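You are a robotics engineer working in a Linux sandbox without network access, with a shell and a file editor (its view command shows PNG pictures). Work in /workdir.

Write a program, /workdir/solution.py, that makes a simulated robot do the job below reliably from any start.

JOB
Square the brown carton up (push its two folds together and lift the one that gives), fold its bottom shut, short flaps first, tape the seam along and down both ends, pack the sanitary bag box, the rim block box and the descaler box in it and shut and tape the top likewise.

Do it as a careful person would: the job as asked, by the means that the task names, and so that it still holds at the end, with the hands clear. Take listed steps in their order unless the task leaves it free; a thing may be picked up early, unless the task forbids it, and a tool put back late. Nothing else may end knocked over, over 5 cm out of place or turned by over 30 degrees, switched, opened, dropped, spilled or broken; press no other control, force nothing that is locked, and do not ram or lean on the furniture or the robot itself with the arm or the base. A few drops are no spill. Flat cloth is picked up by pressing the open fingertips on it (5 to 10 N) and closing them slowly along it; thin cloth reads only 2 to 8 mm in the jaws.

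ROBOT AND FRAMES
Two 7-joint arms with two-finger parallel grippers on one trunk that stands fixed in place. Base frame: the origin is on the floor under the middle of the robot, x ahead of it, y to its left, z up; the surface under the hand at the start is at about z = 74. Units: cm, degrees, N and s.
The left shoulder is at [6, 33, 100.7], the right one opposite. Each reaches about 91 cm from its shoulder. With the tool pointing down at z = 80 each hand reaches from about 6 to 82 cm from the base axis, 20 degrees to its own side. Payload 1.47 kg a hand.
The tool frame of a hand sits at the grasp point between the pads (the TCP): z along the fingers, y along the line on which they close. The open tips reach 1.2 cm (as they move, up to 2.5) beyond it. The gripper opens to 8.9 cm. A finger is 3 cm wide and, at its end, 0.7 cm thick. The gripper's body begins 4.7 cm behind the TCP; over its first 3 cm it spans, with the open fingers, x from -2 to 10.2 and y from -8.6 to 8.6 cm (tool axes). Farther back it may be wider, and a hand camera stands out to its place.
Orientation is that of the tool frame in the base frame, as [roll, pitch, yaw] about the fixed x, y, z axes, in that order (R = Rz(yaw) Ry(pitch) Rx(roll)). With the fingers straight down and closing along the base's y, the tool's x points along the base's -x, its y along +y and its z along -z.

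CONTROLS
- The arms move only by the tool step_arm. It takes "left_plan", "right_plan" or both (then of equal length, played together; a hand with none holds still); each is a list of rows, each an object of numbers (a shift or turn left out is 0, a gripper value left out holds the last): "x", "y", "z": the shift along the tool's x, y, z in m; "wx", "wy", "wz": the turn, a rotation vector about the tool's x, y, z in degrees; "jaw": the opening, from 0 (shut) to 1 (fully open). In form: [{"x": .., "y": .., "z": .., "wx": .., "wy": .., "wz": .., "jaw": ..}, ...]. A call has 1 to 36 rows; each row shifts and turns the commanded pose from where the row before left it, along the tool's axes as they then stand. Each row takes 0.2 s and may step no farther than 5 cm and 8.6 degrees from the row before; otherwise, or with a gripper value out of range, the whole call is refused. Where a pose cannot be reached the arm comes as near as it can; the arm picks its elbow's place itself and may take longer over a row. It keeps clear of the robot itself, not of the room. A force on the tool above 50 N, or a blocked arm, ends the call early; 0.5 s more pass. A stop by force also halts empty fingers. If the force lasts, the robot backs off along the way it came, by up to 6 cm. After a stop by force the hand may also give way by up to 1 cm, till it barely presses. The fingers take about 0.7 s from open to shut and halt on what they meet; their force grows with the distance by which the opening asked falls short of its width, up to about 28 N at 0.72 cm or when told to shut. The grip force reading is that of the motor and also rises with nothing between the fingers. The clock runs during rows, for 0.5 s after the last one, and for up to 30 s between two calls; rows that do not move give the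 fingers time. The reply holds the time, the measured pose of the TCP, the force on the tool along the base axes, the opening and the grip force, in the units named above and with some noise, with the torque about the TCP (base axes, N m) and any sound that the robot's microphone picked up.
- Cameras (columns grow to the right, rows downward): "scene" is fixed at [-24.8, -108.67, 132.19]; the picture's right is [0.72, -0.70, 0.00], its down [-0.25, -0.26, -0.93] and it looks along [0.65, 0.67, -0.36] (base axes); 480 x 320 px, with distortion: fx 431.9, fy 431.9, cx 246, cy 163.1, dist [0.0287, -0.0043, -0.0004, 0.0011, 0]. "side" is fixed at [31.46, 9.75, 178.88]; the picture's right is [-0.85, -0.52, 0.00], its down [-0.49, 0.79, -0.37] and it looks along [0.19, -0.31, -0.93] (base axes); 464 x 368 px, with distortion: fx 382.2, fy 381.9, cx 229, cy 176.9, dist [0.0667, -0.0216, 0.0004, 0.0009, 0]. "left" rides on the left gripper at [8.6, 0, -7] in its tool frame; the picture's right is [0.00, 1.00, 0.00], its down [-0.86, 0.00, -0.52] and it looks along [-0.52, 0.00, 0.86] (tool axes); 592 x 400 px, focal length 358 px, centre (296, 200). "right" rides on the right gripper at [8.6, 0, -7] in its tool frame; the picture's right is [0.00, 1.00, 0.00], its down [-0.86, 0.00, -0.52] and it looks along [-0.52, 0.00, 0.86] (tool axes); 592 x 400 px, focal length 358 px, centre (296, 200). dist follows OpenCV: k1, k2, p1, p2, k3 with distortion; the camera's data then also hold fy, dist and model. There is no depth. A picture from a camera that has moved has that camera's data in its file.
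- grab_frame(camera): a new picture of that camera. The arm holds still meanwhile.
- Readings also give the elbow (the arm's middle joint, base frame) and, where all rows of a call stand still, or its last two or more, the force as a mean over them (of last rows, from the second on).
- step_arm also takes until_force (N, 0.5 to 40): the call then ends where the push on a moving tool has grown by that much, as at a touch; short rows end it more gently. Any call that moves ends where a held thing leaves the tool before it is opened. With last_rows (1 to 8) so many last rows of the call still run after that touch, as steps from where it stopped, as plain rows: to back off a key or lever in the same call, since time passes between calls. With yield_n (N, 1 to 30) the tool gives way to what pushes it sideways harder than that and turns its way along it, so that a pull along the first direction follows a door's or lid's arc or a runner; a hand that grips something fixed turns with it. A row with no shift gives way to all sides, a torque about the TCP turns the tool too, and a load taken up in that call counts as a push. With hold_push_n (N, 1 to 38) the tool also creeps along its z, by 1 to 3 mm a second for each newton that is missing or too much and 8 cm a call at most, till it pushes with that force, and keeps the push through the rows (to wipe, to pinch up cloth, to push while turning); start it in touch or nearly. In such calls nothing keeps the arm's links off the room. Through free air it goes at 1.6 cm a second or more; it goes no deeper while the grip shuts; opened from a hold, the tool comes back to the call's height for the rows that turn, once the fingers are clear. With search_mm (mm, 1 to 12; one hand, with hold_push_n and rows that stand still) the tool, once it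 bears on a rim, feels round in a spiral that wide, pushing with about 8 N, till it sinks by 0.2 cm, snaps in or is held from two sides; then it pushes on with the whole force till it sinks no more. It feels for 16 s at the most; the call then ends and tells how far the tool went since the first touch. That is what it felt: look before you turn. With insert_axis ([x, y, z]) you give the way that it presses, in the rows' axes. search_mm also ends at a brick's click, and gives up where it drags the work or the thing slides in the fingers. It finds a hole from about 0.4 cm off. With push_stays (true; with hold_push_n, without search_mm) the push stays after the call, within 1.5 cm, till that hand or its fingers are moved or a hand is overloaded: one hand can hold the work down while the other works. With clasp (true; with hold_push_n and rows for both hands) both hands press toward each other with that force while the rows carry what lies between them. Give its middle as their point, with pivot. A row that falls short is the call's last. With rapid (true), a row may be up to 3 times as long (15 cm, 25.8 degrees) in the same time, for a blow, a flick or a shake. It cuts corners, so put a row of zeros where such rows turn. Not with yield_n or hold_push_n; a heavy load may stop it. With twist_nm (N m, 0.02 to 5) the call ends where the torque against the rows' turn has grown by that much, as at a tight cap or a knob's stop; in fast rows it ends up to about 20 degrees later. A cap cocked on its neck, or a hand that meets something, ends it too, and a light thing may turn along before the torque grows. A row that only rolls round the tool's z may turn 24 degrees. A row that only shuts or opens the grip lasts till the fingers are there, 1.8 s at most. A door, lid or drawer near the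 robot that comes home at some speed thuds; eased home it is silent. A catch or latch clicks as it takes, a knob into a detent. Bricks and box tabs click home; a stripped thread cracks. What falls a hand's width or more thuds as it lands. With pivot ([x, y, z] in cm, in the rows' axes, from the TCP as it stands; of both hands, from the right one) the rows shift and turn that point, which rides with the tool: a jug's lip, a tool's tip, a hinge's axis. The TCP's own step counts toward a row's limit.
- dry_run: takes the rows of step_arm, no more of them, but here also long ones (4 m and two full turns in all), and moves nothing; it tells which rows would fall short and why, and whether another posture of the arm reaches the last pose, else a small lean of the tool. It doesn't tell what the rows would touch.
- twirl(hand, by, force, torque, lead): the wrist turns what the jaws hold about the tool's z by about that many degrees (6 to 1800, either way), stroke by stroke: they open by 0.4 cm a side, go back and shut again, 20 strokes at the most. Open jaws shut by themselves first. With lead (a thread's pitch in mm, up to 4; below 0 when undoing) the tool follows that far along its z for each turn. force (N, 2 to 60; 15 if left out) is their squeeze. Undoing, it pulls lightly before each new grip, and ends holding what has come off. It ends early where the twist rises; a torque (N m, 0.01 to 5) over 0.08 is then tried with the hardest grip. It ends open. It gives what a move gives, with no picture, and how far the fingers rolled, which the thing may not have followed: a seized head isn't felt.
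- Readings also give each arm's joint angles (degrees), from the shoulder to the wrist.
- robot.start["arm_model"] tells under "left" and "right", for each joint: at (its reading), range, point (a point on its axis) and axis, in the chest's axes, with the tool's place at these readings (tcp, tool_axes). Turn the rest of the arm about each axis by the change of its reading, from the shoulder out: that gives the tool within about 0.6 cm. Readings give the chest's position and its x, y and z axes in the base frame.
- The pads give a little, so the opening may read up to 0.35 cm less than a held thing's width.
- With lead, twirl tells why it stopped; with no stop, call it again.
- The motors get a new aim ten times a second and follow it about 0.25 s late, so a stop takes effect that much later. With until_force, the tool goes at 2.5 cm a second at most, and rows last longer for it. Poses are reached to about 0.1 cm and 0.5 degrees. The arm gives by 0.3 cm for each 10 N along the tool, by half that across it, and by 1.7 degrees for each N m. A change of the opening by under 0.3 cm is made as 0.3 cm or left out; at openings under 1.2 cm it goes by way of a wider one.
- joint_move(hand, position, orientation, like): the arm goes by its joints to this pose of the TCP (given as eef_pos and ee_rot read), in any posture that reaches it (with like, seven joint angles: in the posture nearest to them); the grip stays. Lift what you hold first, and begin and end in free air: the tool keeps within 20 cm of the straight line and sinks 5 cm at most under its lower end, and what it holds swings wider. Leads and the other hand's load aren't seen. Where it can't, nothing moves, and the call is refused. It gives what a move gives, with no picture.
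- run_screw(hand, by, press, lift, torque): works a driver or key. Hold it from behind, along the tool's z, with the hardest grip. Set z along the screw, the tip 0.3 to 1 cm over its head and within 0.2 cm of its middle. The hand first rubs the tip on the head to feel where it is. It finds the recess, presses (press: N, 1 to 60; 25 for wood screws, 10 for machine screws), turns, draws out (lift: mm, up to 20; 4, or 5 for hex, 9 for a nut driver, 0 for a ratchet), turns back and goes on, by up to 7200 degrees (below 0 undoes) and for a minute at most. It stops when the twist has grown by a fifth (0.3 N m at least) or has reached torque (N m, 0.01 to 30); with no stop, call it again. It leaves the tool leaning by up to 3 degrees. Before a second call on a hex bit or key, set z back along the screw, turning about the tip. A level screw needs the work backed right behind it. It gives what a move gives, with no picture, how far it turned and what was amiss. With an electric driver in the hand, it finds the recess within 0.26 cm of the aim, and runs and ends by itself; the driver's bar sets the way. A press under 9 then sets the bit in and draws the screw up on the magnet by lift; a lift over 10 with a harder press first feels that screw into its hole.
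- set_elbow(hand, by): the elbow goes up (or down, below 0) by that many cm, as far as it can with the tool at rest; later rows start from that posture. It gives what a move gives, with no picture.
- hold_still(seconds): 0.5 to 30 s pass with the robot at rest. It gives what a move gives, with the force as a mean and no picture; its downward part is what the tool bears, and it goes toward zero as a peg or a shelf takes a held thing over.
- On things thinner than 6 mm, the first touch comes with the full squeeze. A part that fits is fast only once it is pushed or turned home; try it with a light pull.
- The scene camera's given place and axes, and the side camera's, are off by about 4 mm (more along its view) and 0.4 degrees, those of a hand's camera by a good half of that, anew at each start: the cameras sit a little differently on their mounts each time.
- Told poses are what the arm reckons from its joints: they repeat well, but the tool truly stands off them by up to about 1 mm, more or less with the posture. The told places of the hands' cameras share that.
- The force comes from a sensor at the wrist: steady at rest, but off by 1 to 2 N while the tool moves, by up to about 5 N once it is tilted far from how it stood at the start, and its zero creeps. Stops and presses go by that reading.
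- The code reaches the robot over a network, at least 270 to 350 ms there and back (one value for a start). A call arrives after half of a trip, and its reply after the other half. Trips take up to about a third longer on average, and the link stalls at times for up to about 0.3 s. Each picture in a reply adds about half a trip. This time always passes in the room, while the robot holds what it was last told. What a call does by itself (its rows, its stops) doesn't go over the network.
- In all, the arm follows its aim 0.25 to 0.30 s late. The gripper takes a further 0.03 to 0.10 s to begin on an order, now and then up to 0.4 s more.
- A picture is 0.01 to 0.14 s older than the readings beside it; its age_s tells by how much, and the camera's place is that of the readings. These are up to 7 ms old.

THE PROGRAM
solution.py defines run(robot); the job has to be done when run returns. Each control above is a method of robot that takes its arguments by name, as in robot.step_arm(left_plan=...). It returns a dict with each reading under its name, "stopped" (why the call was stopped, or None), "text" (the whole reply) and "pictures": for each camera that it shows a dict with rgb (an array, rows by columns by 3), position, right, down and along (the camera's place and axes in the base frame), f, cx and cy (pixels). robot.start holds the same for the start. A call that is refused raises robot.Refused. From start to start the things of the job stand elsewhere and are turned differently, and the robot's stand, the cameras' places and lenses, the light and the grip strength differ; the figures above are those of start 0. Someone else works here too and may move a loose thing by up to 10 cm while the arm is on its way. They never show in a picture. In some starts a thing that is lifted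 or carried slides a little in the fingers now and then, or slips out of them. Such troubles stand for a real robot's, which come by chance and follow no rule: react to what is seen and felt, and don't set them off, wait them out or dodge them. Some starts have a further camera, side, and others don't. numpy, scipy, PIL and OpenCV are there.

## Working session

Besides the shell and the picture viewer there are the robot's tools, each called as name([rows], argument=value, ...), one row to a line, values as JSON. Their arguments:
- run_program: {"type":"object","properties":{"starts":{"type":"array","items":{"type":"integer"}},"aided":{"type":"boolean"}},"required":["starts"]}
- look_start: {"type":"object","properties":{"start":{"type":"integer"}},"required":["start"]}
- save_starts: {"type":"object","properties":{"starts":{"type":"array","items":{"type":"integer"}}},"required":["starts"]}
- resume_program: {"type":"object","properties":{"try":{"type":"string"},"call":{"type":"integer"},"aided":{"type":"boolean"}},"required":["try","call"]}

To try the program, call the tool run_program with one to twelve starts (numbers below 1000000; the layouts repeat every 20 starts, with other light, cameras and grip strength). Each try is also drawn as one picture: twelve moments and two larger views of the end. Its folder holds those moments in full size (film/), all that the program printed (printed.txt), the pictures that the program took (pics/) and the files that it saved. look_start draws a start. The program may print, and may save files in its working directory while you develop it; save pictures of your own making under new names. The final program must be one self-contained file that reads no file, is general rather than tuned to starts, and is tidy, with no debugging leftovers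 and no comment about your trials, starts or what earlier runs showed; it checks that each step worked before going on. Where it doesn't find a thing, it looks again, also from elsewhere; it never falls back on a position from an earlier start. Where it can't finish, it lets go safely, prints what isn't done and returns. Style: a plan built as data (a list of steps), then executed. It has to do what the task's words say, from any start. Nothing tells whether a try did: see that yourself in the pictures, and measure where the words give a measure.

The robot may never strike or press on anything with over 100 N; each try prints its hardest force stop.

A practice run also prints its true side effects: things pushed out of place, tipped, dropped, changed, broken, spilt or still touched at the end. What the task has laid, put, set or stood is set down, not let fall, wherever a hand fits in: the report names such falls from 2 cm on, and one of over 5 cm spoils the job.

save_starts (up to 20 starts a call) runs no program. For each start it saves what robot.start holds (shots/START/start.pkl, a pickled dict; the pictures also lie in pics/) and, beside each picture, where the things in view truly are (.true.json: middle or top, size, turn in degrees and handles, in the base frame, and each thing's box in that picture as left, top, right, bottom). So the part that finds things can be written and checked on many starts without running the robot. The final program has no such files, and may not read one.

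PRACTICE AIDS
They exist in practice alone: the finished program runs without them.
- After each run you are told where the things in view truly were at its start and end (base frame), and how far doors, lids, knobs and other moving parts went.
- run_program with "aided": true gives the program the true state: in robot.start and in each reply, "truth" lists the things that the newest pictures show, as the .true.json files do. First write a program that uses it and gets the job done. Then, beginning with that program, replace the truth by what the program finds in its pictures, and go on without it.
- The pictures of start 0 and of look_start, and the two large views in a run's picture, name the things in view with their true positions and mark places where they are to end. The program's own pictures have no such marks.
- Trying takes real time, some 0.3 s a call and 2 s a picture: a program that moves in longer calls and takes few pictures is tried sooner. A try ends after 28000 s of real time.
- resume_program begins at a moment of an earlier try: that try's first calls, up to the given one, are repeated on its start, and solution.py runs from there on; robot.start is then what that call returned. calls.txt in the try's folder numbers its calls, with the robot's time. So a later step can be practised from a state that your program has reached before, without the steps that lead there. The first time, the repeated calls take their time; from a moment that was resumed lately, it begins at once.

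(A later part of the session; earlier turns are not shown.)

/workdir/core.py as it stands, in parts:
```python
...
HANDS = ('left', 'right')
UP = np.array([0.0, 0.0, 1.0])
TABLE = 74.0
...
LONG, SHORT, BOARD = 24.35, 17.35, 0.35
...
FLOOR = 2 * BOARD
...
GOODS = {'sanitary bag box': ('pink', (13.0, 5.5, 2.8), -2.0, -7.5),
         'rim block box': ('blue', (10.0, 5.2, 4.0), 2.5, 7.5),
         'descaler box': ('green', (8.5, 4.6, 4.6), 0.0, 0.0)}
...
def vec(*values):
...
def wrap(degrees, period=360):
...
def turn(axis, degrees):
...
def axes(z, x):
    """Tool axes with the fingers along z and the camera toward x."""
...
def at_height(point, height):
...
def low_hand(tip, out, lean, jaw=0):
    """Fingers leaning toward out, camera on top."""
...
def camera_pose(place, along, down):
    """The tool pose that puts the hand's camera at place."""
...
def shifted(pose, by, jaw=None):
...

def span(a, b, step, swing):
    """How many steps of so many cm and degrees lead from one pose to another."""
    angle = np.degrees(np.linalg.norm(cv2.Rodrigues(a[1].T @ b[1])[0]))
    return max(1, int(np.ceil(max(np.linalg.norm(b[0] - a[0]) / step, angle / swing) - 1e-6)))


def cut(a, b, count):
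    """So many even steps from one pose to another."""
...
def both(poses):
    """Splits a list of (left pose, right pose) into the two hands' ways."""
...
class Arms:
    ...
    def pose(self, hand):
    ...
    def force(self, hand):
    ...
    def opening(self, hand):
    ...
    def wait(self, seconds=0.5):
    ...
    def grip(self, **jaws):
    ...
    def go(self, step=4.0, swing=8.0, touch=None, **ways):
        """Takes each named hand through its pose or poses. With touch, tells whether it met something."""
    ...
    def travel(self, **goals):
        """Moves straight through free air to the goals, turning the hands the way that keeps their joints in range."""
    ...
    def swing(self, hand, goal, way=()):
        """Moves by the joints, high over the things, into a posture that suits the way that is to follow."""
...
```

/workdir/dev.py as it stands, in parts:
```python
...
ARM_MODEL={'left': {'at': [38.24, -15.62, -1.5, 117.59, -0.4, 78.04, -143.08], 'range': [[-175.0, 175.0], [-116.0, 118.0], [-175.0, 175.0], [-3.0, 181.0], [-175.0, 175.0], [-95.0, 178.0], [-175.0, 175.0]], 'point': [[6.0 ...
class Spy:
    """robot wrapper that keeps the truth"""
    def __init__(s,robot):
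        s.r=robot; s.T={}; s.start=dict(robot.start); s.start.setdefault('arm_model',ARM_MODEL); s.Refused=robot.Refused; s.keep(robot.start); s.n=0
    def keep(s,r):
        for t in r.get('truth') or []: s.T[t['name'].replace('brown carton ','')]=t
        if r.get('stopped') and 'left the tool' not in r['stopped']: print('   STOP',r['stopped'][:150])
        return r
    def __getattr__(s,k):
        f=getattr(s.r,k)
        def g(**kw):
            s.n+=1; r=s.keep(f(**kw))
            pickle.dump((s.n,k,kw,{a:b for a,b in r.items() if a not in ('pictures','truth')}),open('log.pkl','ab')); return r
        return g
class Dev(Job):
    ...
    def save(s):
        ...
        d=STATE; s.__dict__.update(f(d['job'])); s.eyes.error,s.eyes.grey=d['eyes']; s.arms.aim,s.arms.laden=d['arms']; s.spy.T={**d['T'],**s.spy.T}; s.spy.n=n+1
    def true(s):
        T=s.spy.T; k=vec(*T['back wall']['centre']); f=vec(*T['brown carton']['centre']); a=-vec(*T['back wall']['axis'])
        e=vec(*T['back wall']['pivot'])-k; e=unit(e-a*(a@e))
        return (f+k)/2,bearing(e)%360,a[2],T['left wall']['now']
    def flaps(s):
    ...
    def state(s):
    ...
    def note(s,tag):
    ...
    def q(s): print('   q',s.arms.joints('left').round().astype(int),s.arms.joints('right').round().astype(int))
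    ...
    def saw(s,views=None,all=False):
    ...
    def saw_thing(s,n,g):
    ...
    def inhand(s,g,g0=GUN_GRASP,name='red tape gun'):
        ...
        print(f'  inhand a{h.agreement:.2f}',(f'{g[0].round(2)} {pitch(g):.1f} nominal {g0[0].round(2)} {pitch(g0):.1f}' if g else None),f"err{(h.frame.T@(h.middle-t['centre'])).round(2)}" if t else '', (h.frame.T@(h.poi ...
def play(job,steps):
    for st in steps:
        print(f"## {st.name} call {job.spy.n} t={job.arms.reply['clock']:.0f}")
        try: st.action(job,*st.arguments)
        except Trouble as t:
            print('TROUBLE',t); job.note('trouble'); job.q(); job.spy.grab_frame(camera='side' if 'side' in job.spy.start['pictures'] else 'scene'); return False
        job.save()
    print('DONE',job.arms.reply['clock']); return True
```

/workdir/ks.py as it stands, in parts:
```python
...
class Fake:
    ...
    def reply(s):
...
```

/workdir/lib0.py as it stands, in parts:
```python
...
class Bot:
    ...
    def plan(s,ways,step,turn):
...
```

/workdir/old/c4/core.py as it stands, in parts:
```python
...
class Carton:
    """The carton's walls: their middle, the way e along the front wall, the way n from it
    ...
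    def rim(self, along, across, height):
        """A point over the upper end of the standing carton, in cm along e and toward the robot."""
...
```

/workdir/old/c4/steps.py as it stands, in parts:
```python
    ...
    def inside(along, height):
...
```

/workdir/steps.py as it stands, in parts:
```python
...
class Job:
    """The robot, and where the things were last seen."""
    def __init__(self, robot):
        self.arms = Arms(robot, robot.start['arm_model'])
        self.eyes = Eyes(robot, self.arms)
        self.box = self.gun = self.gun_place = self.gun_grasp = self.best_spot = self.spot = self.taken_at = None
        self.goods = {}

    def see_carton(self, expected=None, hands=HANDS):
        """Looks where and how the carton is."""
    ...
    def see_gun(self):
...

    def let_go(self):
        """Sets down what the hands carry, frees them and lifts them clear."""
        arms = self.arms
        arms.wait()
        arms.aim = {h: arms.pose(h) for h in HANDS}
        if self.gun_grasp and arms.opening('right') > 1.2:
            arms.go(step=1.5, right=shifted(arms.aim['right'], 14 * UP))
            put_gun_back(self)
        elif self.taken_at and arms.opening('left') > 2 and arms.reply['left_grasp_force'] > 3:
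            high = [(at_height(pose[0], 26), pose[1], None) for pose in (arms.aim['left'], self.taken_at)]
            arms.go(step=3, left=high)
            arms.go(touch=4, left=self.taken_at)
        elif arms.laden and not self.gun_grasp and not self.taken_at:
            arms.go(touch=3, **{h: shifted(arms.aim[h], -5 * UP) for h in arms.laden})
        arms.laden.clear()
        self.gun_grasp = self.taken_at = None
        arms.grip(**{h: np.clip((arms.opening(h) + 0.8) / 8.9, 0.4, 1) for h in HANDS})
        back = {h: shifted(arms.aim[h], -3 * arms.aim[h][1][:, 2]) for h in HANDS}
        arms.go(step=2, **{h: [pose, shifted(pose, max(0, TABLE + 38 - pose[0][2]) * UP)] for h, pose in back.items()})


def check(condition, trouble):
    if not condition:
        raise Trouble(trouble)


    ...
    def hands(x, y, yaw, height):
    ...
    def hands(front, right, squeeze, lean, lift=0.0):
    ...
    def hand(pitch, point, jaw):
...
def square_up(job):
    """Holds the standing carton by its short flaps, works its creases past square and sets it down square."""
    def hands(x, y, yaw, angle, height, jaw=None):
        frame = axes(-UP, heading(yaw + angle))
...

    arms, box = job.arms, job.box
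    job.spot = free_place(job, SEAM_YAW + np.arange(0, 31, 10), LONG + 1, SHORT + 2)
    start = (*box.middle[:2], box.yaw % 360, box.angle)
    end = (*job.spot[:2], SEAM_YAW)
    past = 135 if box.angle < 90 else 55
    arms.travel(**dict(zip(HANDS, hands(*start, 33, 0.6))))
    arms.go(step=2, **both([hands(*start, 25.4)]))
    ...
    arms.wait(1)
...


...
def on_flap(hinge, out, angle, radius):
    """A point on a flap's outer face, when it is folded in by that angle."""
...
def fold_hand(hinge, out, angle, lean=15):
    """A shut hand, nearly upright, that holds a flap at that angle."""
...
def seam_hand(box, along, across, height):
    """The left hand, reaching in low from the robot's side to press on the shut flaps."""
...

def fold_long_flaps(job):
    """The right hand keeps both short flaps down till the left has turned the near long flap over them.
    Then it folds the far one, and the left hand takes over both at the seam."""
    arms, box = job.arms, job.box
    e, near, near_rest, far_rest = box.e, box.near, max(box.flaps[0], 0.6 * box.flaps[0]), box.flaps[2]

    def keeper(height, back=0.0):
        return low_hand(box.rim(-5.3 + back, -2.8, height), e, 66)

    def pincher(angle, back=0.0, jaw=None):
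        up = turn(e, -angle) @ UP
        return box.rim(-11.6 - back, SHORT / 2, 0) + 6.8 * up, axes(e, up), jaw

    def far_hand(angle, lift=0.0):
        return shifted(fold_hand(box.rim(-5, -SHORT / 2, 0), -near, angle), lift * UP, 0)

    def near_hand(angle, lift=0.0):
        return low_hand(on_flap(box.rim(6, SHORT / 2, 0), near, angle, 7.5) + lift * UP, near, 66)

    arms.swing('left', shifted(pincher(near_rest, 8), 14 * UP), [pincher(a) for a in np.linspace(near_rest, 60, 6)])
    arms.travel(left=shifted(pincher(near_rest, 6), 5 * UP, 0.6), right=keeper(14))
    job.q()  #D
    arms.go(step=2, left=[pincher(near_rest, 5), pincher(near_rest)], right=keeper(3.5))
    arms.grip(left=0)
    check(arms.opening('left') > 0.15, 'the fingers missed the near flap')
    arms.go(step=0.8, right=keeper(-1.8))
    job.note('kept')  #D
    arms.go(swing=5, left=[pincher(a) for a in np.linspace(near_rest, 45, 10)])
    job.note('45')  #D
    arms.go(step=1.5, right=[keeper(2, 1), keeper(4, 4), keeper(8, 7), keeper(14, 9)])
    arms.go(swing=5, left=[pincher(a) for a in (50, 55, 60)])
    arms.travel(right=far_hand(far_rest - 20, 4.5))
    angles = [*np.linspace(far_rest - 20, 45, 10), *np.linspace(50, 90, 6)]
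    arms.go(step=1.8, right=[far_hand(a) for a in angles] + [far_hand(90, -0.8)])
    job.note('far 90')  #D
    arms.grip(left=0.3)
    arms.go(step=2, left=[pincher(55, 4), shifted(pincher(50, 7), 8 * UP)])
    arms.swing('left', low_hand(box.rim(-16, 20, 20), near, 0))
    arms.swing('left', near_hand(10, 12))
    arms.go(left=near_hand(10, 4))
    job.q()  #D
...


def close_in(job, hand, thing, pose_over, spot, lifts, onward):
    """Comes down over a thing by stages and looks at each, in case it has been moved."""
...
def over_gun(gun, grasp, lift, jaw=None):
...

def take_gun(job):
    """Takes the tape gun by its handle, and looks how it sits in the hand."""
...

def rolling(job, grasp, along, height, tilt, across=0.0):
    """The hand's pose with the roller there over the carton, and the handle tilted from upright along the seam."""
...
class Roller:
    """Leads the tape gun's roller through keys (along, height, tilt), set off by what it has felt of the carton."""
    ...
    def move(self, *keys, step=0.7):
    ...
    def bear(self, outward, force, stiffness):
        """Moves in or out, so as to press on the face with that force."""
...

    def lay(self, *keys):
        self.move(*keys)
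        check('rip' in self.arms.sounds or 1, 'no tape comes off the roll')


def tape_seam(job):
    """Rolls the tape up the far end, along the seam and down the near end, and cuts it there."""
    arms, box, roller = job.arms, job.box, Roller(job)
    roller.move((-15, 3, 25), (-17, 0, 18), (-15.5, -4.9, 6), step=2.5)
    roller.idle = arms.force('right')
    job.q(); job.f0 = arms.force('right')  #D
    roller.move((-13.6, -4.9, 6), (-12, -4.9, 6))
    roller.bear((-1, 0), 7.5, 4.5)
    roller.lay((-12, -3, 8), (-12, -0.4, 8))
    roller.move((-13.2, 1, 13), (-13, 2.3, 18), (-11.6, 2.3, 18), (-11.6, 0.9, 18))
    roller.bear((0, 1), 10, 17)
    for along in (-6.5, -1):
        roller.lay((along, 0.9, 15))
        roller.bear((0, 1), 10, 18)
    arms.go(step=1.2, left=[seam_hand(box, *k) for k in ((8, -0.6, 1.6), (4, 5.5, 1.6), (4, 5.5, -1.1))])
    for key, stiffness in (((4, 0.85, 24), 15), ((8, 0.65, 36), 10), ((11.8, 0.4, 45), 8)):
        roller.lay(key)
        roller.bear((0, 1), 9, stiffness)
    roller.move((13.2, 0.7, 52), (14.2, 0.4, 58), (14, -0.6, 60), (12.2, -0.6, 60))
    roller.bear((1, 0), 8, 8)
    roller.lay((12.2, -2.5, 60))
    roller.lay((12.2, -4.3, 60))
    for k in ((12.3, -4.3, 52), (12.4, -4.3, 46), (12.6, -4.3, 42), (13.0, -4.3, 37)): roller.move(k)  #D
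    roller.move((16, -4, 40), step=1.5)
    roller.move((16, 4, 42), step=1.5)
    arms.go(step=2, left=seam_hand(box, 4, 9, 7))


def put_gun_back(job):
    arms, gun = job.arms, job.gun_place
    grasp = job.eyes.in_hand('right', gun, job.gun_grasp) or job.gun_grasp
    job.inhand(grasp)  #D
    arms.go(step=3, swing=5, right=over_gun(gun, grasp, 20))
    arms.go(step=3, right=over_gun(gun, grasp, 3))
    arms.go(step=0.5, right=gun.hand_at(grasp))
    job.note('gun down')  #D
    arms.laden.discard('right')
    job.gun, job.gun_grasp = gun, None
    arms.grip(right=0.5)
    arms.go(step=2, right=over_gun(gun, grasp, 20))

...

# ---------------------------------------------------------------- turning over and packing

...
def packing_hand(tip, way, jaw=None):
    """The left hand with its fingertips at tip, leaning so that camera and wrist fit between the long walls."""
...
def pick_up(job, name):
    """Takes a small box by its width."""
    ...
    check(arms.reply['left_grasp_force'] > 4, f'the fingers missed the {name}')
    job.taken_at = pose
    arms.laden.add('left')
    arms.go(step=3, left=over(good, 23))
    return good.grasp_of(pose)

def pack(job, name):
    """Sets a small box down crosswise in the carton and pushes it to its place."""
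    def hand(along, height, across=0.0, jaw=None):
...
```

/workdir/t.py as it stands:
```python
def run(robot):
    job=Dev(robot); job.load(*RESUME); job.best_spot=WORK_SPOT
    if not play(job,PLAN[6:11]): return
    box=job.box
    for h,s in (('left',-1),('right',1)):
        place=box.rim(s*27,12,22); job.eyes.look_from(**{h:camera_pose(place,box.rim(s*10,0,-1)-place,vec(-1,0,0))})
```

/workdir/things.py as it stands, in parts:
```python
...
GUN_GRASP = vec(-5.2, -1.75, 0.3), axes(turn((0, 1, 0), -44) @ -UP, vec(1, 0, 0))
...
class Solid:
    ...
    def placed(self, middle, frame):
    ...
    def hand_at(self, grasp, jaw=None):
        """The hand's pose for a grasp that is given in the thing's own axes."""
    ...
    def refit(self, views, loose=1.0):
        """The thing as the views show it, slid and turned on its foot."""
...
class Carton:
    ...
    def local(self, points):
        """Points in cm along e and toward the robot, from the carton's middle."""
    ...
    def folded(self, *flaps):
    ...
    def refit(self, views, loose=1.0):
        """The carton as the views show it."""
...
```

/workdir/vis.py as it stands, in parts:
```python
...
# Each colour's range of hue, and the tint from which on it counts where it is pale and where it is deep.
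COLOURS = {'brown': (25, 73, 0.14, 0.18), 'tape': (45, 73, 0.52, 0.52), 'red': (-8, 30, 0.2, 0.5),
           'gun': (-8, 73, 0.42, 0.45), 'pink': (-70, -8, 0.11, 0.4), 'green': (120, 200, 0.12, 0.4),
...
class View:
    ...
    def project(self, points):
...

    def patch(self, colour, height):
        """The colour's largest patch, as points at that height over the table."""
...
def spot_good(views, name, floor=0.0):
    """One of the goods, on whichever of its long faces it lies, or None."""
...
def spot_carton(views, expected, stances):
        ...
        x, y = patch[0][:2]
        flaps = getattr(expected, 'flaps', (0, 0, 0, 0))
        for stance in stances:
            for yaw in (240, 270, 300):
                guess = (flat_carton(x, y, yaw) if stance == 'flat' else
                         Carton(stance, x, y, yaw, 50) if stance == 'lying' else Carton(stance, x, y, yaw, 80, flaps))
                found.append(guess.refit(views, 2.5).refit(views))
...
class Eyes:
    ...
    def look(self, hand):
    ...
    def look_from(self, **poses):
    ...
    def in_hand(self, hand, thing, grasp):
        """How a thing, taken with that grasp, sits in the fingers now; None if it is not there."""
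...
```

```bash
cd /workdir; cp steps.py old/steps_ctx6.py; cp vis.py old/vis_ctx6.py; cp dev.py old/dev_ctx6.py; cat ks.py; cat ka.sh kv.sh lg.py last.sh pv.sh gt.py; ls runs | tail -5; ls runs/057*; nproc
```

```text
"""offline kinematic run of the whole plan"""
import sys,pickle,re as _re
from lay import load
src=''.join(open(f).read() for f in ('core.py','things.py','vis.py','steps.py'))
exec('\n'.join(l for l in src.split('\n') if not l.endswith('#D')))
np.set_printoptions(precision=1,suppress=True,linewidth=190)
import os; exec(os.environ.get('SET',''))
GUNS={0:(55.7,-52.6,-8),2:(45.6,-47.3,1),4:(46,-52.2,8),6:(50.4,-57.9,1),7:(50,-52.2,-7),8:(55.5,-47.9,1),9:(52.2,-60,-5),10:(55.2,-57.7,1),11:(45.6,-55.4,-7),12:(50.7,-42.2,1),16:(55,-61.8,20),1:(50.7,-53.5,-4),3:(46.8,-52.1,6),5:(51.1,-49.4,-5),17:(45.5,-52.9,0),19:(48,-51.3,3)}
def segdist(a,b,c,d):
    P=np.linspace(a,b,9); Q=np.linspace(c,d,9); return np.linalg.norm(P[:,None]-Q[None],axis=2).min()
class Fake:
    Refused=KeyError
    def __init__(s,k):
        s.start=st=pickle.load(open(f'shots/{k}/start.pkl','rb'))
        s.C={h:Chain(st['arm_model'][h],vec(*st['chest position']),np.array(st['chest axes'])) for h in HANDS}
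        s.q={h:vec(*st[h+'_joint angles']) for h in HANDS}; s.cmd={h:s.C[h].forward(s.q[h])[:2] for h in HANDS}; s.t=0; s.reset(); s.trace=[]
    def reset(s): s.m=dict(miss=np.zeros(2),lim=np.full(2,999.),j=[0,0],j3=np.zeros(2),arms=99,ez=np.full(2,999.),base=np.full(2,99.),reach=np.zeros(2),close=np.full(2,99.),ey=np.zeros(2),ex=np.full(2,99.))
    def links(s,h):
        p,R,P,D=s.C[h].forward(s.q[h]); return [(P[0],P[3]),(P[3],P[5]),(P[6],p-5*R[:,2]),(P[5],P[6])],P
    def meas(s,miss):
        m=s.m; Ls=[]
        for i,h in enumerate(HANDS):
            q=s.q[h]; c=s.C[h]; mar=np.minimum(q-c.low,c.high-q); m['miss'][i]=max(m['miss'][i],miss.get(h,0))
            if mar.min()<m['lim'][i]: m['lim'][i]=mar.min(); m['j'][i]=int(mar.argmin())+1
            L,P=s.links(h); Ls.append(L); m['ez'][i]=min(m['ez'][i],P[3][2]); m['ey'][i]=max(m['ey'][i],abs(P[3][1])); m['ex'][i]=min(m['ex'][i],P[3][0]); d=np.linalg.norm(P[5]-P[0]); m['reach'][i]=max(m['reach'][i],d); m['close'][i]=min(m['close'][i],d)
            m['j3'][i]=max(m['j3'][i],abs(q[2]))
            p,R,_,D=c.forward(q); B=[(p-25.5*R[:,2],4.8),(P[5]+5*D[5],5),(P[5]-5*D[5],5),(p+R@vec(9.3,0,-7.5),2.8),(p,3),(p-8*R[:,2]+3*R[:,1],4.5),(p-8*R[:,2]-3*R[:,1],4.5),(P[3],7)]
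            sh=min(np.hypot(max(0,66-b[0]),max(0,137.5-b[2]))-r for b,r in B); m['shelf']=min(m.get('shelf',99),sh); s.sh=min(getattr(s,'sh',99),sh)
            lf=min([np.hypot(max(0,(57.5-0.146*b[1]+(min(b[2],100.5)-74)*0.51-b[0])*0.89),max(0,b[2]-100.5,-40-b[1],b[1]-10))-r for b,r in B]); m['leaf']=min(m.get('leaf',99),lf); s.lf=min(getattr(s,'lf',99),lf)
            m['base'][i]=min(m['base'][i],*[segdist(*l,vec(6,y,74),vec(6,y,100.7)) for l in L[2:] for y in (33,-33)])
        m['arms']=min(m['arms'],*[segdist(*a,*b) for a in Ls[0] for b in Ls[1]])
    def reply(s):
        r={'chest position':s.start['chest position'],'chest axes':s.start['chest axes'],'text':'','stopped':None,'clock':s.t}
        for h in HANDS:
            p,R,P,_=s.C[h].forward(s.q[h]); r.update({h+'_eef_pos':p,h+'_ee_rot':Rotation.from_matrix(R).as_euler('xyz',degrees=True),h+'_joint angles':s.q[h],h+'_contact_force':np.zeros(3),h+'_gripper_width':2,h+'_grasp_force':9,h+'_elbow':P[3]})
        return r
    def hold_still(s,seconds): s.t+=seconds; return s.reply()
    def step_arm(s,left_plan=None,right_plan=None,until_force=None):
        s.sh=s.lf=99; plans={h:p for h,p in zip(HANDS,(left_plan,right_plan)) if p}
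        for i in range(len(next(iter(plans.values())))):
            miss={}
            for h,rows in plans.items():
                row=rows[i]; p,R=s.cmd[h]; d=vec(*[row.get(a,0) for a in 'xyz'])*100; w=np.radians([row.get(a,0) for a in ('wx','wy','wz')])
                assert np.linalg.norm(d)<5.001 and np.degrees(np.linalg.norm(w))<8.601
                s.cmd[h]=(p+R@d,R@cv2.Rodrigues(w)[0]); s.q[h],miss[h]=s.C[h].follow(s.cmd[h],s.q[h])
            s.t+=0.2
            if i%2: s.meas(miss)
        s.meas(miss); s.t+=1
        if V>1: print('     ',f"a{s.m['arms']:.0f} m{s.m['miss'].max():.1f} sh{s.sh:.1f} lf{s.lf:.1f}",s.q['left'].round().astype(int),s.q['right'].round().astype(int),len(rows),sys._getframe(2).f_code.co_name,sys._getframe(3).f_code.co_name)
        return s.reply()
    def joint_move(s,hand,position,orientation,like):
        s.sh=s.lf=99; c=s.C[hand]; g=(vec(*position),Rotation.from_euler('xyz',orientation,degrees=True).as_matrix()); q0=s.q[hand]; q1,miss=c.follow(g,vec(*like)); p0=s.cmd[hand][0]; dev=sink=0
        for k in np.linspace(0,1,13)[1:]:
            s.q[hand]=q0+k*(q1-q0); p=c.forward(s.q[hand])[0]; dev=max(dev,np.linalg.norm(np.linspace(p0,g[0],30)-p,axis=1).min()); sink=max(sink,min(p0[2],g[0][2])-p[2]); s.meas({hand:miss})
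        s.cmd[hand]=g; s.t+=3; s.m['dev']=max(s.m.get('dev',0),dev); s.m['sink']=max(s.m.get('sink',0),sink)
        if V>1: print('      swing',hand,q1.round().astype(int),f'dev{dev:.0f} sink{sink:.0f} sh{s.sh:.1f} lf{s.lf:.1f}')
        return s.reply()
    def set_elbow(s,hand,by):
        c=s.C[hand]; z0=c.forward(s.q[hand])[2][3][2]
        for _ in range(80):
            p,R,P,D=c.forward(s.q[hand]); J=np.vstack([np.cross(D,p-P).T,20*D.T]); n=np.linalg.svd(J)[2][-1]*3
            best=max((c.follow(s.cmd[hand],np.clip(s.q[hand]+k*n,c.low,c.high))[0] for k in (-1,1)),key=lambda q:np.sign(by)*c.forward(q)[2][3][2])
            z=c.forward(best)[2][3][2]
            if np.sign(by)*(z-P[3][2])<0.005 or abs(z-z0)>abs(by): break
            s.q[hand]=best; s.meas({})
        s.t+=2
        if V>1: print('      elbow',hand,s.q[hand].round().astype(int))
        return s.reply()
def check(c,t): pass
Roller.bear=lambda *a:None
def runk(k):
    global spot_good,spot_gun,spot_carton,taped
    T=load(k)
    if not all(n in T for n in ('brown carton','brown carton back wall',*GOODS)): print(k,'skip',list(T)); return
    R=Fake(k); job=Job(R); E=job.eyes
    m=(vec(*T['brown carton']['centre'])+vec(*T['brown carton back wall']['centre']))/2; flat=flat_carton(m[0],m[1],T['brown carton']['yaw'])
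    goods={n:Solid.box(GOODS[n][0],GOODS[n][1],at_height(T[n]['centre'],0),T[n]['yaw']) for n in GOODS}
    g=GUNS.get(k,(m[0]+5,m[1]-32,0)); gun=Solid(GUN,vec(g[0],g[1],76.9),turn(UP,g[2]))
    Solid.refit=lambda s,*a:s; E.look=lambda h:None; E.calibrate=lambda h,v,t:v; E.in_hand=lambda h,t,g:g; taped=lambda *a:1
    spot_good=lambda v,n,floor=0:goods[n] if not floor else goods[n].placed(at_height(job.box.rim(GOODS[n][3],0,0),3),turn(UP,330)); spot_gun=lambda v:gun; spot_carton=lambda v,e,s:e or flat
    out=[]
    for st in PLAN:
        R.reset()
        if V>1: print(st.name)
        try: st.action(job,*st.arguments); bad=''
        except Trouble as t: bad=str(t)
        m=R.m; out.append(m)
        flag=bad or m.get('shelf',99)<2 or m.get('leaf',99)<1 or m['lim'].min()<3 or m['arms']<11.5 or m['base'].min()<15 or m['miss'].max()>.3 or m['ez'].min()<108 or m['close'].min()<15 or m.get('dev',0)>17 or m.get('sink',0)>5.5
        if V or flag: print(f"{k:2d} {st.name[:26]:26s} miss{m['miss']} lim{m['lim'].round()}J{m['j']} j3{m['j3'].round()} arms{m['arms']:.0f} base{m['base'].round()} ez{m['ez'].round()} ey{m['ey'].round()} reach{m['reach'].round()} close{m['close'].round()} dev{m.get('dev',0):.0f},{m.get('sink',0):.0f} sh{m.get('shelf',99):.1f} lf{m.get('leaf',99):.1f} {bad}")
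        if bad: break
    print(k,'spot',job.spot,'t',round(R.t))
if __name__=='__main__':
    V=int(sys.argv[1])
    for k in map(int,sys.argv[2:]): runk(k)
cd /workdir; (python3 ks.py 0 0 1 2 3 4 5 6 7 8 9 > /tmp/ka.txt &  python3 ks.py 0 10 11 12 13 14 15 16 17 18 > /tmp/kb.txt; wait); cat /tmp/ka.txt /tmp/kb.txt | sed 's/j3\[[^]]*\] //; s/ey\[[^]]*\] //; s/  */ /g; s/\.\]/]/g; s/\. / /g' | cut -c1-190
SET="$1" python3 ks.py 1 ${2:-14} | grep -E "fold the|tape the|turn|spread|take|square|descaler" | sed 's/j3\[[^]]*\] //; s/ey\[[^]]*\] //; s/ez\[[^]]*\] //; s/reach\[[^]]*\] //;s/miss\[0. 0.\] //; s/dev[^ ]* //; s/  */ /g; s/\.\]/]/g; s/\. / /g' | cut -c4-170
import pickle,sys,numpy as np
def log(run):
    f=open(f'runs/{run}/log.pkl','rb'); L=[]
    while True:
        try: L.append(pickle.load(f))
        except EOFError: return L
if __name__=='__main__':
    a,b=(int(sys.argv[2]),int(sys.argv[3])) if len(sys.argv)>2 else (0,9999)
    I=lambda v:' '.join(f'{x:4.0f}' for x in v)
    for n,k,kw,r in log(sys.argv[1]):
        if a<=n<=b and k!='grab_frame': print(n,k[:6],max([len(v) for v in kw.values() if isinstance(v,list)]+[0]),'|',I(r['left_joint angles']),'e',I(r['left_elbow']),'|',I(r['right_joint angles']),'e',I(r['right_elbow']),(r['stopped'] or '')[:40])
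ls -d /workdir/runs/* | tail -${1:-1}
# pv.sh cols scale N : montage of the last N pictures of the last run
rm -f /workdir/v/a.png; D=$(sh /workdir/last.sh); python3 /workdir/mont.py /workdir/v/a.png $1 $2 $(ls $D/pics/*.png | grep -v '/000_' | tail -n ${3:-6})
import pickle,glob,json,sys,numpy as np,cv2
exec(open('core.py').read()+open('things.py').read()+open('vis.py').read())
np.set_printoptions(precision=2,suppress=True,linewidth=150)
def views(f):
    d=pickle.load(open(f,'rb')); V=[]
    for i,x in enumerate(d['views']):
        h='left' if i<len(d['views'])/2 else 'right'
        V.append(View(dict(rgb=x['rgb'],position=x['place'],right=x['frame'][0],down=x['frame'][1],along=x['frame'][2],f=358.4,cx=296,cy=200),d['grey'][h]))
    return V,d['T']
if __name__=='__main__':
  old=(HUB,HANDLE,dict(GUN))
  H2=vec(3.65,.8,2.4); HA2=block((-15.2,-2.8,-1.45),(-2.3,-0.7,1.45))
  new=(H2,HA2,{'red':[HA2,cylinder(H2,3.75,0)],'gun':[HA2,cylinder(H2,5.45,4.8)]})
  for name,(HUB,HANDLE,G) in (('old',old),('new',new)):
    GUN.update(G); E=[]
    for f in sorted(glob.glob('runs/*/d01_flat.pkl')):
        V,T=views(f); t=T['red tape gun']
        for v in V[3:]:
            g=spot_gun([v])
            if g is None: print(f,'none'); continue
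            E.append([*(g.frame.T@(g.middle-t['centre']))[:2],wrap(g.yaw-t['yaw']),g.agreement])
    E=np.array(E); print(name,len(E),E.mean(0),E.std(0),E[:,3].round(2))
053_start2
054_start2
055_start2
056_start2
057_start2
calls.txt
d07_standing.pkl
d08_standing.pkl
d09_standing.pkl
d10_standing.pkl
film
film.png
log.pkl
o07_standing.jpg
o08_standing.jpg
o09_standing.jpg
o10_standing.jpg
pics
printed.txt
solution.py
state102.pkl
state115.pkl
state143.pkl
state149.pkl
state154.pkl
2
```

```bash
cd /workdir; python3 - <<'EOF'
import re
s=open('steps.py').read()
def rep(a,b,cnt=1):
    global s
    assert s.count(a)>=1,a[:60]
    s=s.replace(a,b,cnt)

# ---- let_go
a=s.index("    def let_go(self):"); b=s.index("def check(condition")
s=s[:a]+'''    def let_go(self):
        """Sets down what the hands carry, frees them and lifts them clear."""
        arms, carried = self.arms, set(self.arms.laden)
        arms.laden.clear()
        arms.wait()
        arms.aim = {h: arms.pose(h) for h in HANDS}
        grasp, taken_at, self.gun_grasp, self.taken_at = self.gun_grasp, self.taken_at, None, None
        if grasp and arms.opening('right') > 1.2:
            arms.go(step=1.5, right=raised(arms.aim['right'], 28))
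            lay_gun_down(self, grasp)
        elif taken_at and arms.reply['left_grasp_force'] > 3:
            arms.go(step=3, left=[raised(pose, 26) for pose in (arms.aim['left'], taken_at)])
            arms.go(touch=4, left=taken_at)
        elif carried and not grasp and not taken_at:
            arms.go(touch=3, **{h: shifted(arms.aim[h], -5 * UP) for h in carried})
        arms.grip(**{h: np.clip((arms.opening(h) + 0.8) / 8.9, 0.3, 1) for h in HANDS})
        back = {h: shifted(arms.aim[h], -3 * arms.aim[h][1][:, 2]) for h in HANDS}
        arms.go(step=2, **{h: [pose, raised(pose, 36)] for h, pose in back.items()})


'''+s[b:]

# ---- short flaps
rep('''    arms, box = job.arms, job.box
    arms.travel(**dict(zip(HANDS, hands(-20, 7))))
    arms.go(step=2, **both([hands(a) for a in np.linspace(-20, 122, 21)]))''','''    arms, box = job.arms, job.box
    if max(box.flaps[::2]) > 20:
        return
    start = min(0, *box.flaps[1::2]) - 20
    arms.travel(**dict(zip(HANDS, hands(start, 7))))
    arms.go(step=2, **both([hands(a) for a in np.linspace(start, 122, 21)]))''')

# ---- long flaps
a=s.index("def fold_long_flaps(job):"); b=s.index("def close_in(")
s=s[:a]+'''def fold_long_flaps(job):
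    """The right hand keeps both short flaps down till the left has turned the near long flap over them.
    Then it folds the far one, and the left hand takes over both at the seam."""
    arms, box = job.arms, job.box
    e, near = box.e, box.near
    near_rest, far_rest = max(box.flaps[0], 0.6 * box.flaps[0]), box.flaps[2]

    def keeper(height, back=0.0):
        return low_hand(box.rim(-5.3 + back, -2.8, height), e, 66)

    def pincher(angle, back=0.0, jaw=None):
        up = turn(e, -angle) @ UP
        return box.rim(-11.6 - back, SHORT / 2, 0) + 6.8 * up, axes(e, up), jaw

    def far_hand(angle, lift=0.0):
        return shifted(fold_hand(box.rim(-5, -SHORT / 2, 0), -near, angle), lift * UP, 0)

    def near_hand(angle, lift=0.0):
        return low_hand(on_flap(box.rim(6, SHORT / 2, 0), near, angle, 7.5) + lift * UP, near, 66)

    creased = min(near_rest, far_rest) > 35
    if not creased:
        arms.swing('left', shifted(pincher(near_rest, 8), 14 * UP), [pincher(a) for a in np.linspace(near_rest, 60, 6)])
        arms.travel(left=shifted(pincher(near_rest, 6), 5 * UP, 0.6), right=keeper(14))
        job.q()  #D
        arms.go(step=2, left=[pincher(near_rest, 5), pincher(near_rest)], right=keeper(3.5 if near_rest < 45 else 14))
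        arms.grip(left=0)
        check(arms.opening('left') > 0.15, 'the fingers missed the near flap')
        if near_rest < 45:
            arms.go(step=0.8, right=keeper(-1.8))
            job.note('kept')  #D
            arms.go(swing=5, left=[pincher(a) for a in np.linspace(near_rest, 45, 10)])
            job.note('45')  #D
            arms.go(step=1.5, right=[keeper(2, 1), keeper(4, 4), keeper(8, 7), keeper(14, 9)])
        arms.go(swing=5, left=[pincher(a) for a in np.linspace(max(45, near_rest), 60, 4)])
    start = min(far_rest, 60) - 20
    arms.travel(right=far_hand(start, 4.5))
    angles = [*np.linspace(start, 45, 10), *np.linspace(50, 90, 6)]
    arms.go(step=1.8, right=[far_hand(a) for a in angles] + [far_hand(90, -0.8)])
    job.note('far 90')  #D
    if not creased:
        arms.grip(left=0.3)
        arms.go(step=2, left=[pincher(55, 4), shifted(pincher(50, 7), 8 * UP)])
    arms.swing('left', low_hand(box.rim(-16, 20, 20), near, 0))
    arms.swing('left', near_hand(10, 12))
    arms.go(left=near_hand(10, 4))
    job.q()  #D
    arms.go(step=1.5, left=[near_hand(a) for a in np.linspace(10, 85, 10)])
    arms.go(step=0.8, left=[seam_hand(box, *k) for k in ((8, 0.2, 0.6), (8, -0.8, 0.6), (8, -0.8, -1.1))])
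    job.note('held')  #D
    arms.go(step=2, right=far_hand(90, 12))
    above = job.eyes.look_from(right=camera_pose(at_height(box.rim(0, -3, 0), 54), -UP, vec(-1, 0, 0)))
    shut = box.folded(90, 90, 90, 90)
    check(min(job.see_carton(shut, ['right']).flaps[::2]) > 75, 'a long flap stands up')
    job.box = shut.refit(above)
    job.saw(above)  #D


'''+s[b:]

# ---- roller
rep('''    def lay(self, *keys):
        self.move(*keys)
        check('rip' in self.arms.sounds or 1, 'no tape comes off the roll')
''','''    def cut(self, *keys):
        """Tilts the blade in till the tape snaps."""
        for key in keys:
            self.move(key)
            if 'snap' in self.arms.sounds:
                return

    def leave(self):
        along, height, tilt = self.key + self.offset
        along, self.offset = along + 3.5 * np.sign(along) * (height < 0), np.zeros(3)
        self.move((along, height + 0.3, tilt), (along, 3.5, max(tilt, 25)), step=1.5)
''')
a=s.index("def tape_seam(job):"); b=s.index("# ---------------------------------------------------------------- turning over")
s=s[:a]+'''def tape_seam(job):
    """Rolls the tape up the far end, along the seam and down the near end, and cuts it there."""
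    arms, box, roller = job.arms, job.box, Roller(job)
    try:
        roller.move((-15, 3, 25), (-17, 0, 18), (-15.5, -4.9, 6), step=2.5)
        roller.idle = arms.force('right')
        job.q(); job.f0 = arms.force('right')  #D
        roller.move((-13.6, -4.9, 6), (-12, -4.9, 6))
        roller.bear((-1, 0), 7.5, 4.5)
        roller.move((-12, -3, 8), (-12, -0.4, 8))
        roller.move((-13.2, 1, 13), (-13, 2.3, 18), (-11.6, 2.3, 18), (-11.6, 0.9, 18))
        roller.bear((0, 1), 10, 17)
        for along in (-6.5, -1):
            roller.move((along, 0.9, 15))
            roller.bear((0, 1), 10, 18)
        arms.go(step=1.2, left=[seam_hand(box, *k) for k in ((8, -0.6, 1.6), (4, 5.5, 1.6), (4, 5.5, -1.1))])
        for key, stiffness in (((4, 0.85, 24), 15), ((8, 0.65, 36), 10), ((11.8, 0.4, 45), 8)):
            roller.move(key)
            roller.bear((0, 1), 9, stiffness)
        roller.move((13.2, 0.7, 52), (14.2, 0.4, 58), (14, -0.6, 60), (12.2, -0.6, 60))
        roller.bear((1, 0), 8, 8)
        roller.move((12.2, -2.5, 60), (12.2, -4.3, 60))
        roller.cut((12.2, -4.3, 50), (12.4, -4.3, 42), (12.7, -4.3, 36), (13, -4.3, 31))
    finally:
        roller.leave()
    arms.go(step=2, left=seam_hand(box, 4, 9, 7))


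def lay_gun_down(job, grasp):
    arms, gun = job.arms, job.gun_place
    grasp = job.eyes.in_hand('right', gun, grasp) or grasp
    job.inhand(grasp)  #D
    arms.go(step=3, swing=5, right=over_gun(gun, grasp, 20))
    arms.go(step=3, right=over_gun(gun, grasp, 3))
    arms.go(step=0.5, right=gun.hand_at(grasp))
    job.note('gun down')  #D
    arms.laden.discard('right')
    job.gun, job.gun_grasp = gun, None
    arms.grip(right=0.5)
    arms.go(step=2, right=over_gun(gun, grasp, 20))


def put_gun_back(job):
    """Lays the tape gun where it was found, and fetches it there if it lies elsewhere."""
    if job.gun_grasp:
        lay_gun_down(job, job.gun_grasp)
    for again in (True, False):
        gun = job.see_gun()
        job.saw_thing('red tape gun', gun)  #D
        if np.linalg.norm(gun.middle - job.gun_place.middle) < 3 and abs(wrap(gun.yaw - job.gun_place.yaw)) < 18:
            return
        check(again, 'the tape gun does not lie in its place')
        lift_gun(job, [])
        lay_gun_down(job, job.gun_grasp)


def taped(views, on, beside):
    """Whether the carton looks warmer in colour at some points than at those beside them, as it does under tape."""
    return max(view.warmth(on) - view.warmth(beside) for view in views) > 0.035


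def check_seam(job):
    box = job.see_carton(job.box.folded(90, 90, 90, 90))
    check(min(box.flaps[::2]) > 78, 'the flaps do not stay shut')
    places = [(job.eyes.views, [(s + ds, 0.2) for ds in (-1, 0, 1)]) for s in range(-10, 11, 4)]
    places += [([view], [(s * 12.35, -z) for z in (1, 2, 3)]) for view, s in zip(job.eyes.views, (-1, 1))]
    for views, spots in places:
        on, beside = (np.array([box.rim(s, side * t, z) for s, z in spots for side in (-1, 1)]) for t in (1, 4.5))
        print('  tape', spots[1], [round(float(v.warmth(on) - v.warmth(beside)), 3) for v in views])  #D
        check(taped(views, on, beside), 'the tape does not run all along the seam and down both ends')


'''+s[b:]

a=s.index("def take_gun(job):"); b=s.index("def rolling(")
s=s[:a]+'''def lift_gun(job, onward):
    arms = job.arms
    gun = job.gun = close_in(job, 'right', job.gun, lambda gun, lift: over_gun(gun, GUN_GRASP, lift, 0.55),
                             spot_gun, (17,), onward)
    job.saw_thing('red tape gun', gun)  #D
    job.gun_place = job.gun_place or gun
    arms.go(step=2.5, right=over_gun(gun, GUN_GRASP, 5))
    arms.go(step=2, right=gun.hand_at(GUN_GRASP))
    arms.grip(right=0)
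    check(1.5 < arms.opening('right') < 2.8, 'the fingers missed the handle')
    job.gun_grasp = GUN_GRASP
    arms.laden.add('right')
    arms.go(step=1.5, right=over_gun(gun, GUN_GRASP, 5))
    arms.go(step=3, right=over_gun(gun, GUN_GRASP, 24))


def take_gun(job):
    """Takes the tape gun by its handle, and looks how it sits in the hand."""
    ready = rolling(job, GUN_GRASP, -2, 6, 25, -4)
    job.see_gun()
    lift_gun(job, [ready, rolling(job, GUN_GRASP, -15, -6, 6)])
    job.arms.go(step=3, swing=5, right=ready)
    grasp = job.eyes.in_hand('right', job.gun, GUN_GRASP)
    job.inhand(grasp)  #D
    check(grasp, 'the tape gun does not sit right in the hand')
    job.gun_grasp = grasp


'''+s[b:]

# ---- pack
a=s.index("def pack(job, name):")
s=s[:a]+'''def inside(box, along, height, across=0.3, jaw=None):
    """The left hand with its fingertips at that height over the carton's floor."""
    return packing_hand(at_height(box.rim(along, across, 0), FLOOR + height), -box.near, jaw)


def packed(job, name, along):
    """Looks down into the carton, and tells whether that box lies in it."""
    job.arms.travel(left=inside(job.box, along, 23, jaw=1))
    good = spot_good([job.eyes.look('left')], name, FLOOR)
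    if not good or np.any(np.abs(job.box.local(good.middle)) > (LONG / 2, SHORT / 2)):
        return False
    job.saw_thing(name, good); print('  in box', job.box.local(good.middle), round(wrap(good.yaw - job.box.yaw - 90, 180)))  #D
    job.goods[name] = good
    return True


def put_in(job, name):
    """Sets a small box down crosswise in the carton."""
    arms, box, entry = job.arms, job.box, GOODS[name][2]
    if name in job.lifted and packed(job, name, entry):
        return
    grasp = pick_up(job, name)
    good = job.goods[name]
    _, width, height = good.size
    depth = max(0.9, height - 2.8)
    arms.travel(left=inside(box, entry, 23))
    seen = job.eyes.in_hand('left', good, grasp)
    job.inhand(seen, grasp, name)  #D
    check(seen, f'the {name} does not sit right in the hand')
    across = 0.3 + np.clip((grasp[1].T @ (grasp[0] - seen[0]))[0], -0.8, 0.8)
    arms.go(step=2.5, left=[inside(box, entry, lift, across) for lift in (21, depth + 11)])
    arms.go(touch=5, left=inside(box, entry, depth - 0.1, across))
    job.note('down')  #D
    check(arms.pose('left')[0][2] < inside(box, entry, depth + 1.6)[0][2], f'the {name} does not go down into the carton')
    arms.laden.clear()
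    job.taken_at = None
    arms.grip(left=(width + 0.9) / 8.9)
    arms.go(step=2.5, left=[inside(box, entry, lift) for lift in (height + 1.5, 21)])
    check(packed(job, name, entry), f'the {name} is not in the carton')


def push_aside(job, name):
    """Pushes a packed box to its end of the carton, to make room for the next."""
    arms, box, good, final = job.arms, job.box, job.goods[name], GOODS[name][3]
    sense, half = np.sign(final), good.size[1] / 2
    start, end = box.local(good.middle)[0] - sense * (half + 2.2), final - sense * (half + 0.8)
    if sense * box.local(good.middle)[0] > 6.4:
        return
    check(abs(start) < 4.5, f'the hand does not fit in beside the {name}')
    arms.go(step=2.5, left=[inside(box, start, 21, jaw=0), inside(box, start, good.size[2] + 1.5)])
    check(not arms.go(touch=5, left=inside(box, start, 1.1)), f'the fingers met something beside the {name}')
    arms.go(step=0.8, left=inside(box, end, 1.1))
    job.note('pushed')  #D
    arms.go(step=2.5, left=[inside(box, end - sense, lift) for lift in (3, 21)])
    check(packed(job, name, final / 2) and sense * box.local(job.goods[name].middle)[0] > 6.4,
          f'the {name} is still in the way')


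# ---------------------------------------------------------------- the plan

# After a step has failed, the work is taken up again so many steps back, from the state that is then seen.
Step = namedtuple('Step', 'name action back arguments', defaults=(0, ()))
TRIES = 3


def closing(end):
    return [Step(f'fold the short {end} flaps in', fold_short_flaps),
            Step(f'fold the long {end} flaps shut', fold_long_flaps, 1),
            Step(f'take the tape gun for the {end}', take_gun, 2),
            Step(f'tape the {end} seam', tape_seam, 3),
            Step(f'put the tape gun back after the {end}', put_gun_back),
            Step(f'check the {end} seam', check_seam, 5)]


def packing(name):
    aside = [Step(f'push the {name} aside', push_aside, 1, (name,))] if GOODS[name][3] else []
    return [Step(f'pack the {name}', put_in, 0, (name,))] + aside


PLAN = [Step('find the things', survey),
        Step('make room at the folds', make_room),
        Step('push the folds together and lift the one that gives', push_folds, 1),
        Step('stand the carton up', stand_up, 2),
        Step('square the carton', square_up, 3),
        *closing('bottom'),
        Step('turn the carton over', turn_over),
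        Step('spread the long flaps', spread_long_flaps),
        *[step for name in GOODS for step in packing(name)],
        *closing('top')]


def attempt(job, what, action, *arguments):
    """Tells whether the action went through."""
    job.begin(what)  #D
    try:
        action(job, *arguments)
    except (Trouble, job.arms.robot.Refused) as trouble:
        print(f'Could not {what}: {trouble}.')
        job.failed()  #D
        return False
    job.save()  #D
    return True


def execute(job, plan):
    failures, index, lost = Counter(), 0, False
    while index < len(plan):
        step = plan[index]
        if (not lost or attempt(job, 'see the carton', Job.see_carton)) and attempt(job, step.name, step.action, *step.arguments):
            index, lost = index + 1, False
            continue
        failures[step.name] += 1
        free = attempt(job, 'let go', Job.let_go) or attempt(job, 'let go', Job.let_go)
        if not free or failures[step.name] == TRIES:
            print('Not done: ' + '; '.join(left.name for left in plan[index - step.back:]) + '.')
            return
        index, lost = index - step.back, index > 0
    print('The carton is packed, shut and taped.')
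'''
rep("        self.goods = {}\n","        self.goods, self.lifted = {}, set()\n")
rep("    job.taken_at = pose\n","    job.taken_at = pose\n    job.lifted.add(name)\n")
open('steps.py','w').write(s)

s=open('core.py').read()
rep('''def span(a, b, step, swing):''','''def raised(pose, height):
    """The pose, lifted to that height over the table if it is lower."""
    return shifted(pose, max(0, TABLE + height - pose[0][2]) * UP)


def span(a, b, step, swing):''')
open('core.py','w').write(s)

s=open('vis.py').read()
rep(" 'tape': (45, 73, 0.52, 0.52),","")
rep('''COLOURS = {'brown': (25, 73, 0.14, 0.18), 'red': (-8, 30, 0.2, 0.5),
           'gun': (-8, 73, 0.42, 0.45), 'pink': (-70, -8, 0.11, 0.4), 'green': (120, 200, 0.12, 0.4),
           'blue': (200, 262, 0.2, 0.4)}''','''COLOURS = {'brown': (25, 73, 0.14, 0.18), 'red': (-8, 30, 0.2, 0.5), 'gun': (-8, 73, 0.42, 0.45),
           'pink': (-70, -8, 0.11, 0.4), 'green': (120, 200, 0.12, 0.4), 'blue': (200, 262, 0.2, 0.4)}''')
rep('''    def patch(self, colour, height):''','''    def warmth(self, points):
        """How much redder than green the picture is at those points."""
        columns, rows = np.clip(np.round(self.project(points)), 0, vec(*self.known.shape[::-1]) - 1).astype(int).T
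        return np.mean(self.tint[rows, columns] * np.cos(np.radians(self.hue[rows, columns])))

    def patch(self, colour, height):''')
rep('''        flaps = getattr(expected, 'flaps', (0, 0, 0, 0))
        for stance in stances:''','''        flaps = getattr(expected, 'flaps', (0, 0, 0, 0))
        if expected and expected.stance in ('standing', 'upright'):
            found += [expected.folded(near, short, far, short).refit(views, 1.5).refit(views)
                      for near, short, far in ((0, 0, 0), (0, 65, 0), (35, 70, 0), (55, 80, 55), (90, 90, 90))]
        for stance in stances:''')
open('vis.py','w').write(s)

s=open('dev.py').read()
a=s.index("def play(job,steps):")
s=s[:a]
rep('''class Spy:''','''import builtins
def print(*a):
    t=' '.join(map(str,a)); open('dev.txt','a').write(t+'\\n')
    if not t.startswith((' ','#','cal','drag')): builtins.print(t[:200])
class Spy:''')
rep('''    def true(s):''','''    def begin(s,what): print(f"## {what} call {s.spy.n} t={s.arms.reply['clock']:.0f}")
    def failed(s): s.note('trouble'); s.q(); s.spy.grab_frame(camera='side' if 'side' in s.spy.start['pictures'] else 'scene')
    def true(s):''')
rep("s.start.setdefault('arm_model',ARM_MODEL);","s.start.setdefault('arm_model',ARM_MODEL); s.start.setdefault('pictures',{});")
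open('dev.py','w').write(s)
open('t.py','w').write('''def run(robot):
    job=Dev(robot); execute(job,PLAN); print('t',round(job.arms.reply['clock']),job.state())
''')
s=open('ks.py').read()
rep("Solid.refit=lambda s,*a:s;","Solid.refit=Carton.refit=lambda s,*a:s;")
rep("Roller.bear=lambda *a:None","Roller.bear=lambda *a:None\nRoller.cut=lambda s,*k:s.move(*k[:2])\nView=None")
rep("    out=[]\n","    out=[]; globals()['check_seam'].__code__=(lambda job:job.see_carton(job.box.folded(90,90,90,90))).__code__; where={}\n    def pk(job,name,along):\n        job.arms.travel(left=inside(job.box,along,23,jaw=1)); job.goods[name]=goods[name].placed(at_height(job.box.rim(along if along==GOODS[name][2] else 2*along,0,0),3),turn(UP,330)); return True\n    globals()['packed']=pk\n")
open('ks.py','w').write(s)
EOF
sh mk.sh; sh kv.sh "" 14; python3 ks.py 0 0 9
```

```text
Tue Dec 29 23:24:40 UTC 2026
square the carton lim[49 38]J[4, 4] arms24 base[38 30] close[38 33] sh14.3 lf14.0 
fold the short bottom flap lim[49 30]J[4, 4] arms17 base[38 27] close[38 29] sh8.8 lf11.7 
fold the long bottom flaps lim[36 23]J[7, 4] arms12 base[23 25] close[39 25] sh3.6 lf3.9 
take the tape gun for the lim[47 8]J[7, 4] arms22 base[23 17] close[48 17] sh6.1 lf21.8 
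tape the bottom seam lim[41 44]J[7, 6] arms19 base[23 29] close[40 44] sh3.5 lf9.3 
turn the carton over lim[32 15]J[7, 4] arms34 base[37 21] close[37 21] sh12.4 lf2.3 
spread the long flaps lim[27 59]J[7, 4] arms14 base[30 39] close[38 42] sh10.7 lf7.9 
pack the descaler box lim[19 63]J[4, 4] arms24 base[23 41] close[23 44] sh20.9 lf12.8 
fold the short top flaps i lim[49 23]J[4, 4] arms17 base[38 25] close[38 25] sh13.5 lf9.3 
fold the long top flaps sh lim[11 19]J[7, 7] arms14 base[23 24] close[39 24] sh12.5 lf0.5 
take the tape gun for the lim[34 8]J[7, 4] arms24 base[23 17] close[48 17] sh11.1 lf17.5 
tape the top seam lim[27 56]J[7, 6] arms21 base[23 28] close[39 41] sh9.7 lf6.7 
 0 fold the long bottom flaps miss[0. 0.] lim[38. 28.]J[7, 4] j3[ 3. 25.] arms12 base[25. 28.] ez[120. 126.] ey[39. 39.] reach[53. 59.] close[38. 28.] dev8,6 sh2.5 lf1.9 
 0 turn the carton over       miss[0. 0.] lim[34. 19.]J[7, 4] j3[16. 45.] arms34 base[37. 23.] ez[118. 123.] ey[41. 50.] reach[57. 43.] close[37. 23.] dev1,0 sh11.0 lf0.1 
 0 pack the sanitary bag box  miss[0. 0.] lim[48. 60.]J[4, 4] j3[16.  0.] arms32 base[38. 41.] ez[120. 129.] ey[41. 26.] reach[56. 43.] close[38. 43.] dev1,0 sh10.3 lf-4.2 
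 0 fold the long top flaps sh miss[0. 0.] lim[13. 20.]J[7, 7] j3[ 4. 19.] arms13 base[24. 26.] ez[116. 124.] ey[39. 39.] reach[54. 57.] close[38. 26.] dev8,3 sh12.4 lf-1.1 
0 spot [ 44.  -20.5  74. ] t 664
 9 fold the long bottom flaps miss[0. 0.] lim[38. 28.]J[7, 4] j3[ 3. 25.] arms12 base[25. 28.] ez[120. 126.] ey[39. 39.] reach[53. 59.] close[38. 28.] dev8,6 sh2.5 lf1.9 
 9 turn the carton over       miss[0. 0.] lim[34. 19.]J[7, 4] j3[16. 45.] arms34 base[37. 23.] ez[118. 123.] ey[41. 50.] reach[57. 43.] close[37. 23.] dev1,0 sh11.0 lf0.1 
 9 pack the sanitary bag box  miss[0. 0.] lim[49. 60.]J[4, 4] j3[9. 0.] arms32 base[38. 41.] ez[120. 129.] ey[41. 26.] reach[56. 43.] close[38. 43.] dev1,0 sh12.4 lf-3.0 
 9 fold the long top flaps sh miss[0. 0.] lim[13. 20.]J[7, 7] j3[ 4. 20.] arms13 base[24. 26.] ez[116. 124.] ey[39. 39.] reach[54. 57.] close[38. 26.] dev8,3 sh12.3 lf-1.1 
9 spot [ 44.  -20.5  74. ] t 660/workdir/ks.py:90: UserWarning: Gimbal lock detected. Setting third angle to zero since it is not possible to uniquely determine all angles.
  try: st.action(job,*st.arguments); bad=''
/workdir/ks.py:90: UserWarning: Gimbal lock detected. Setting third angle to zero since it is not possible to uniquely determine all angles.
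  try: st.action(job,*st.arguments); bad=''
```

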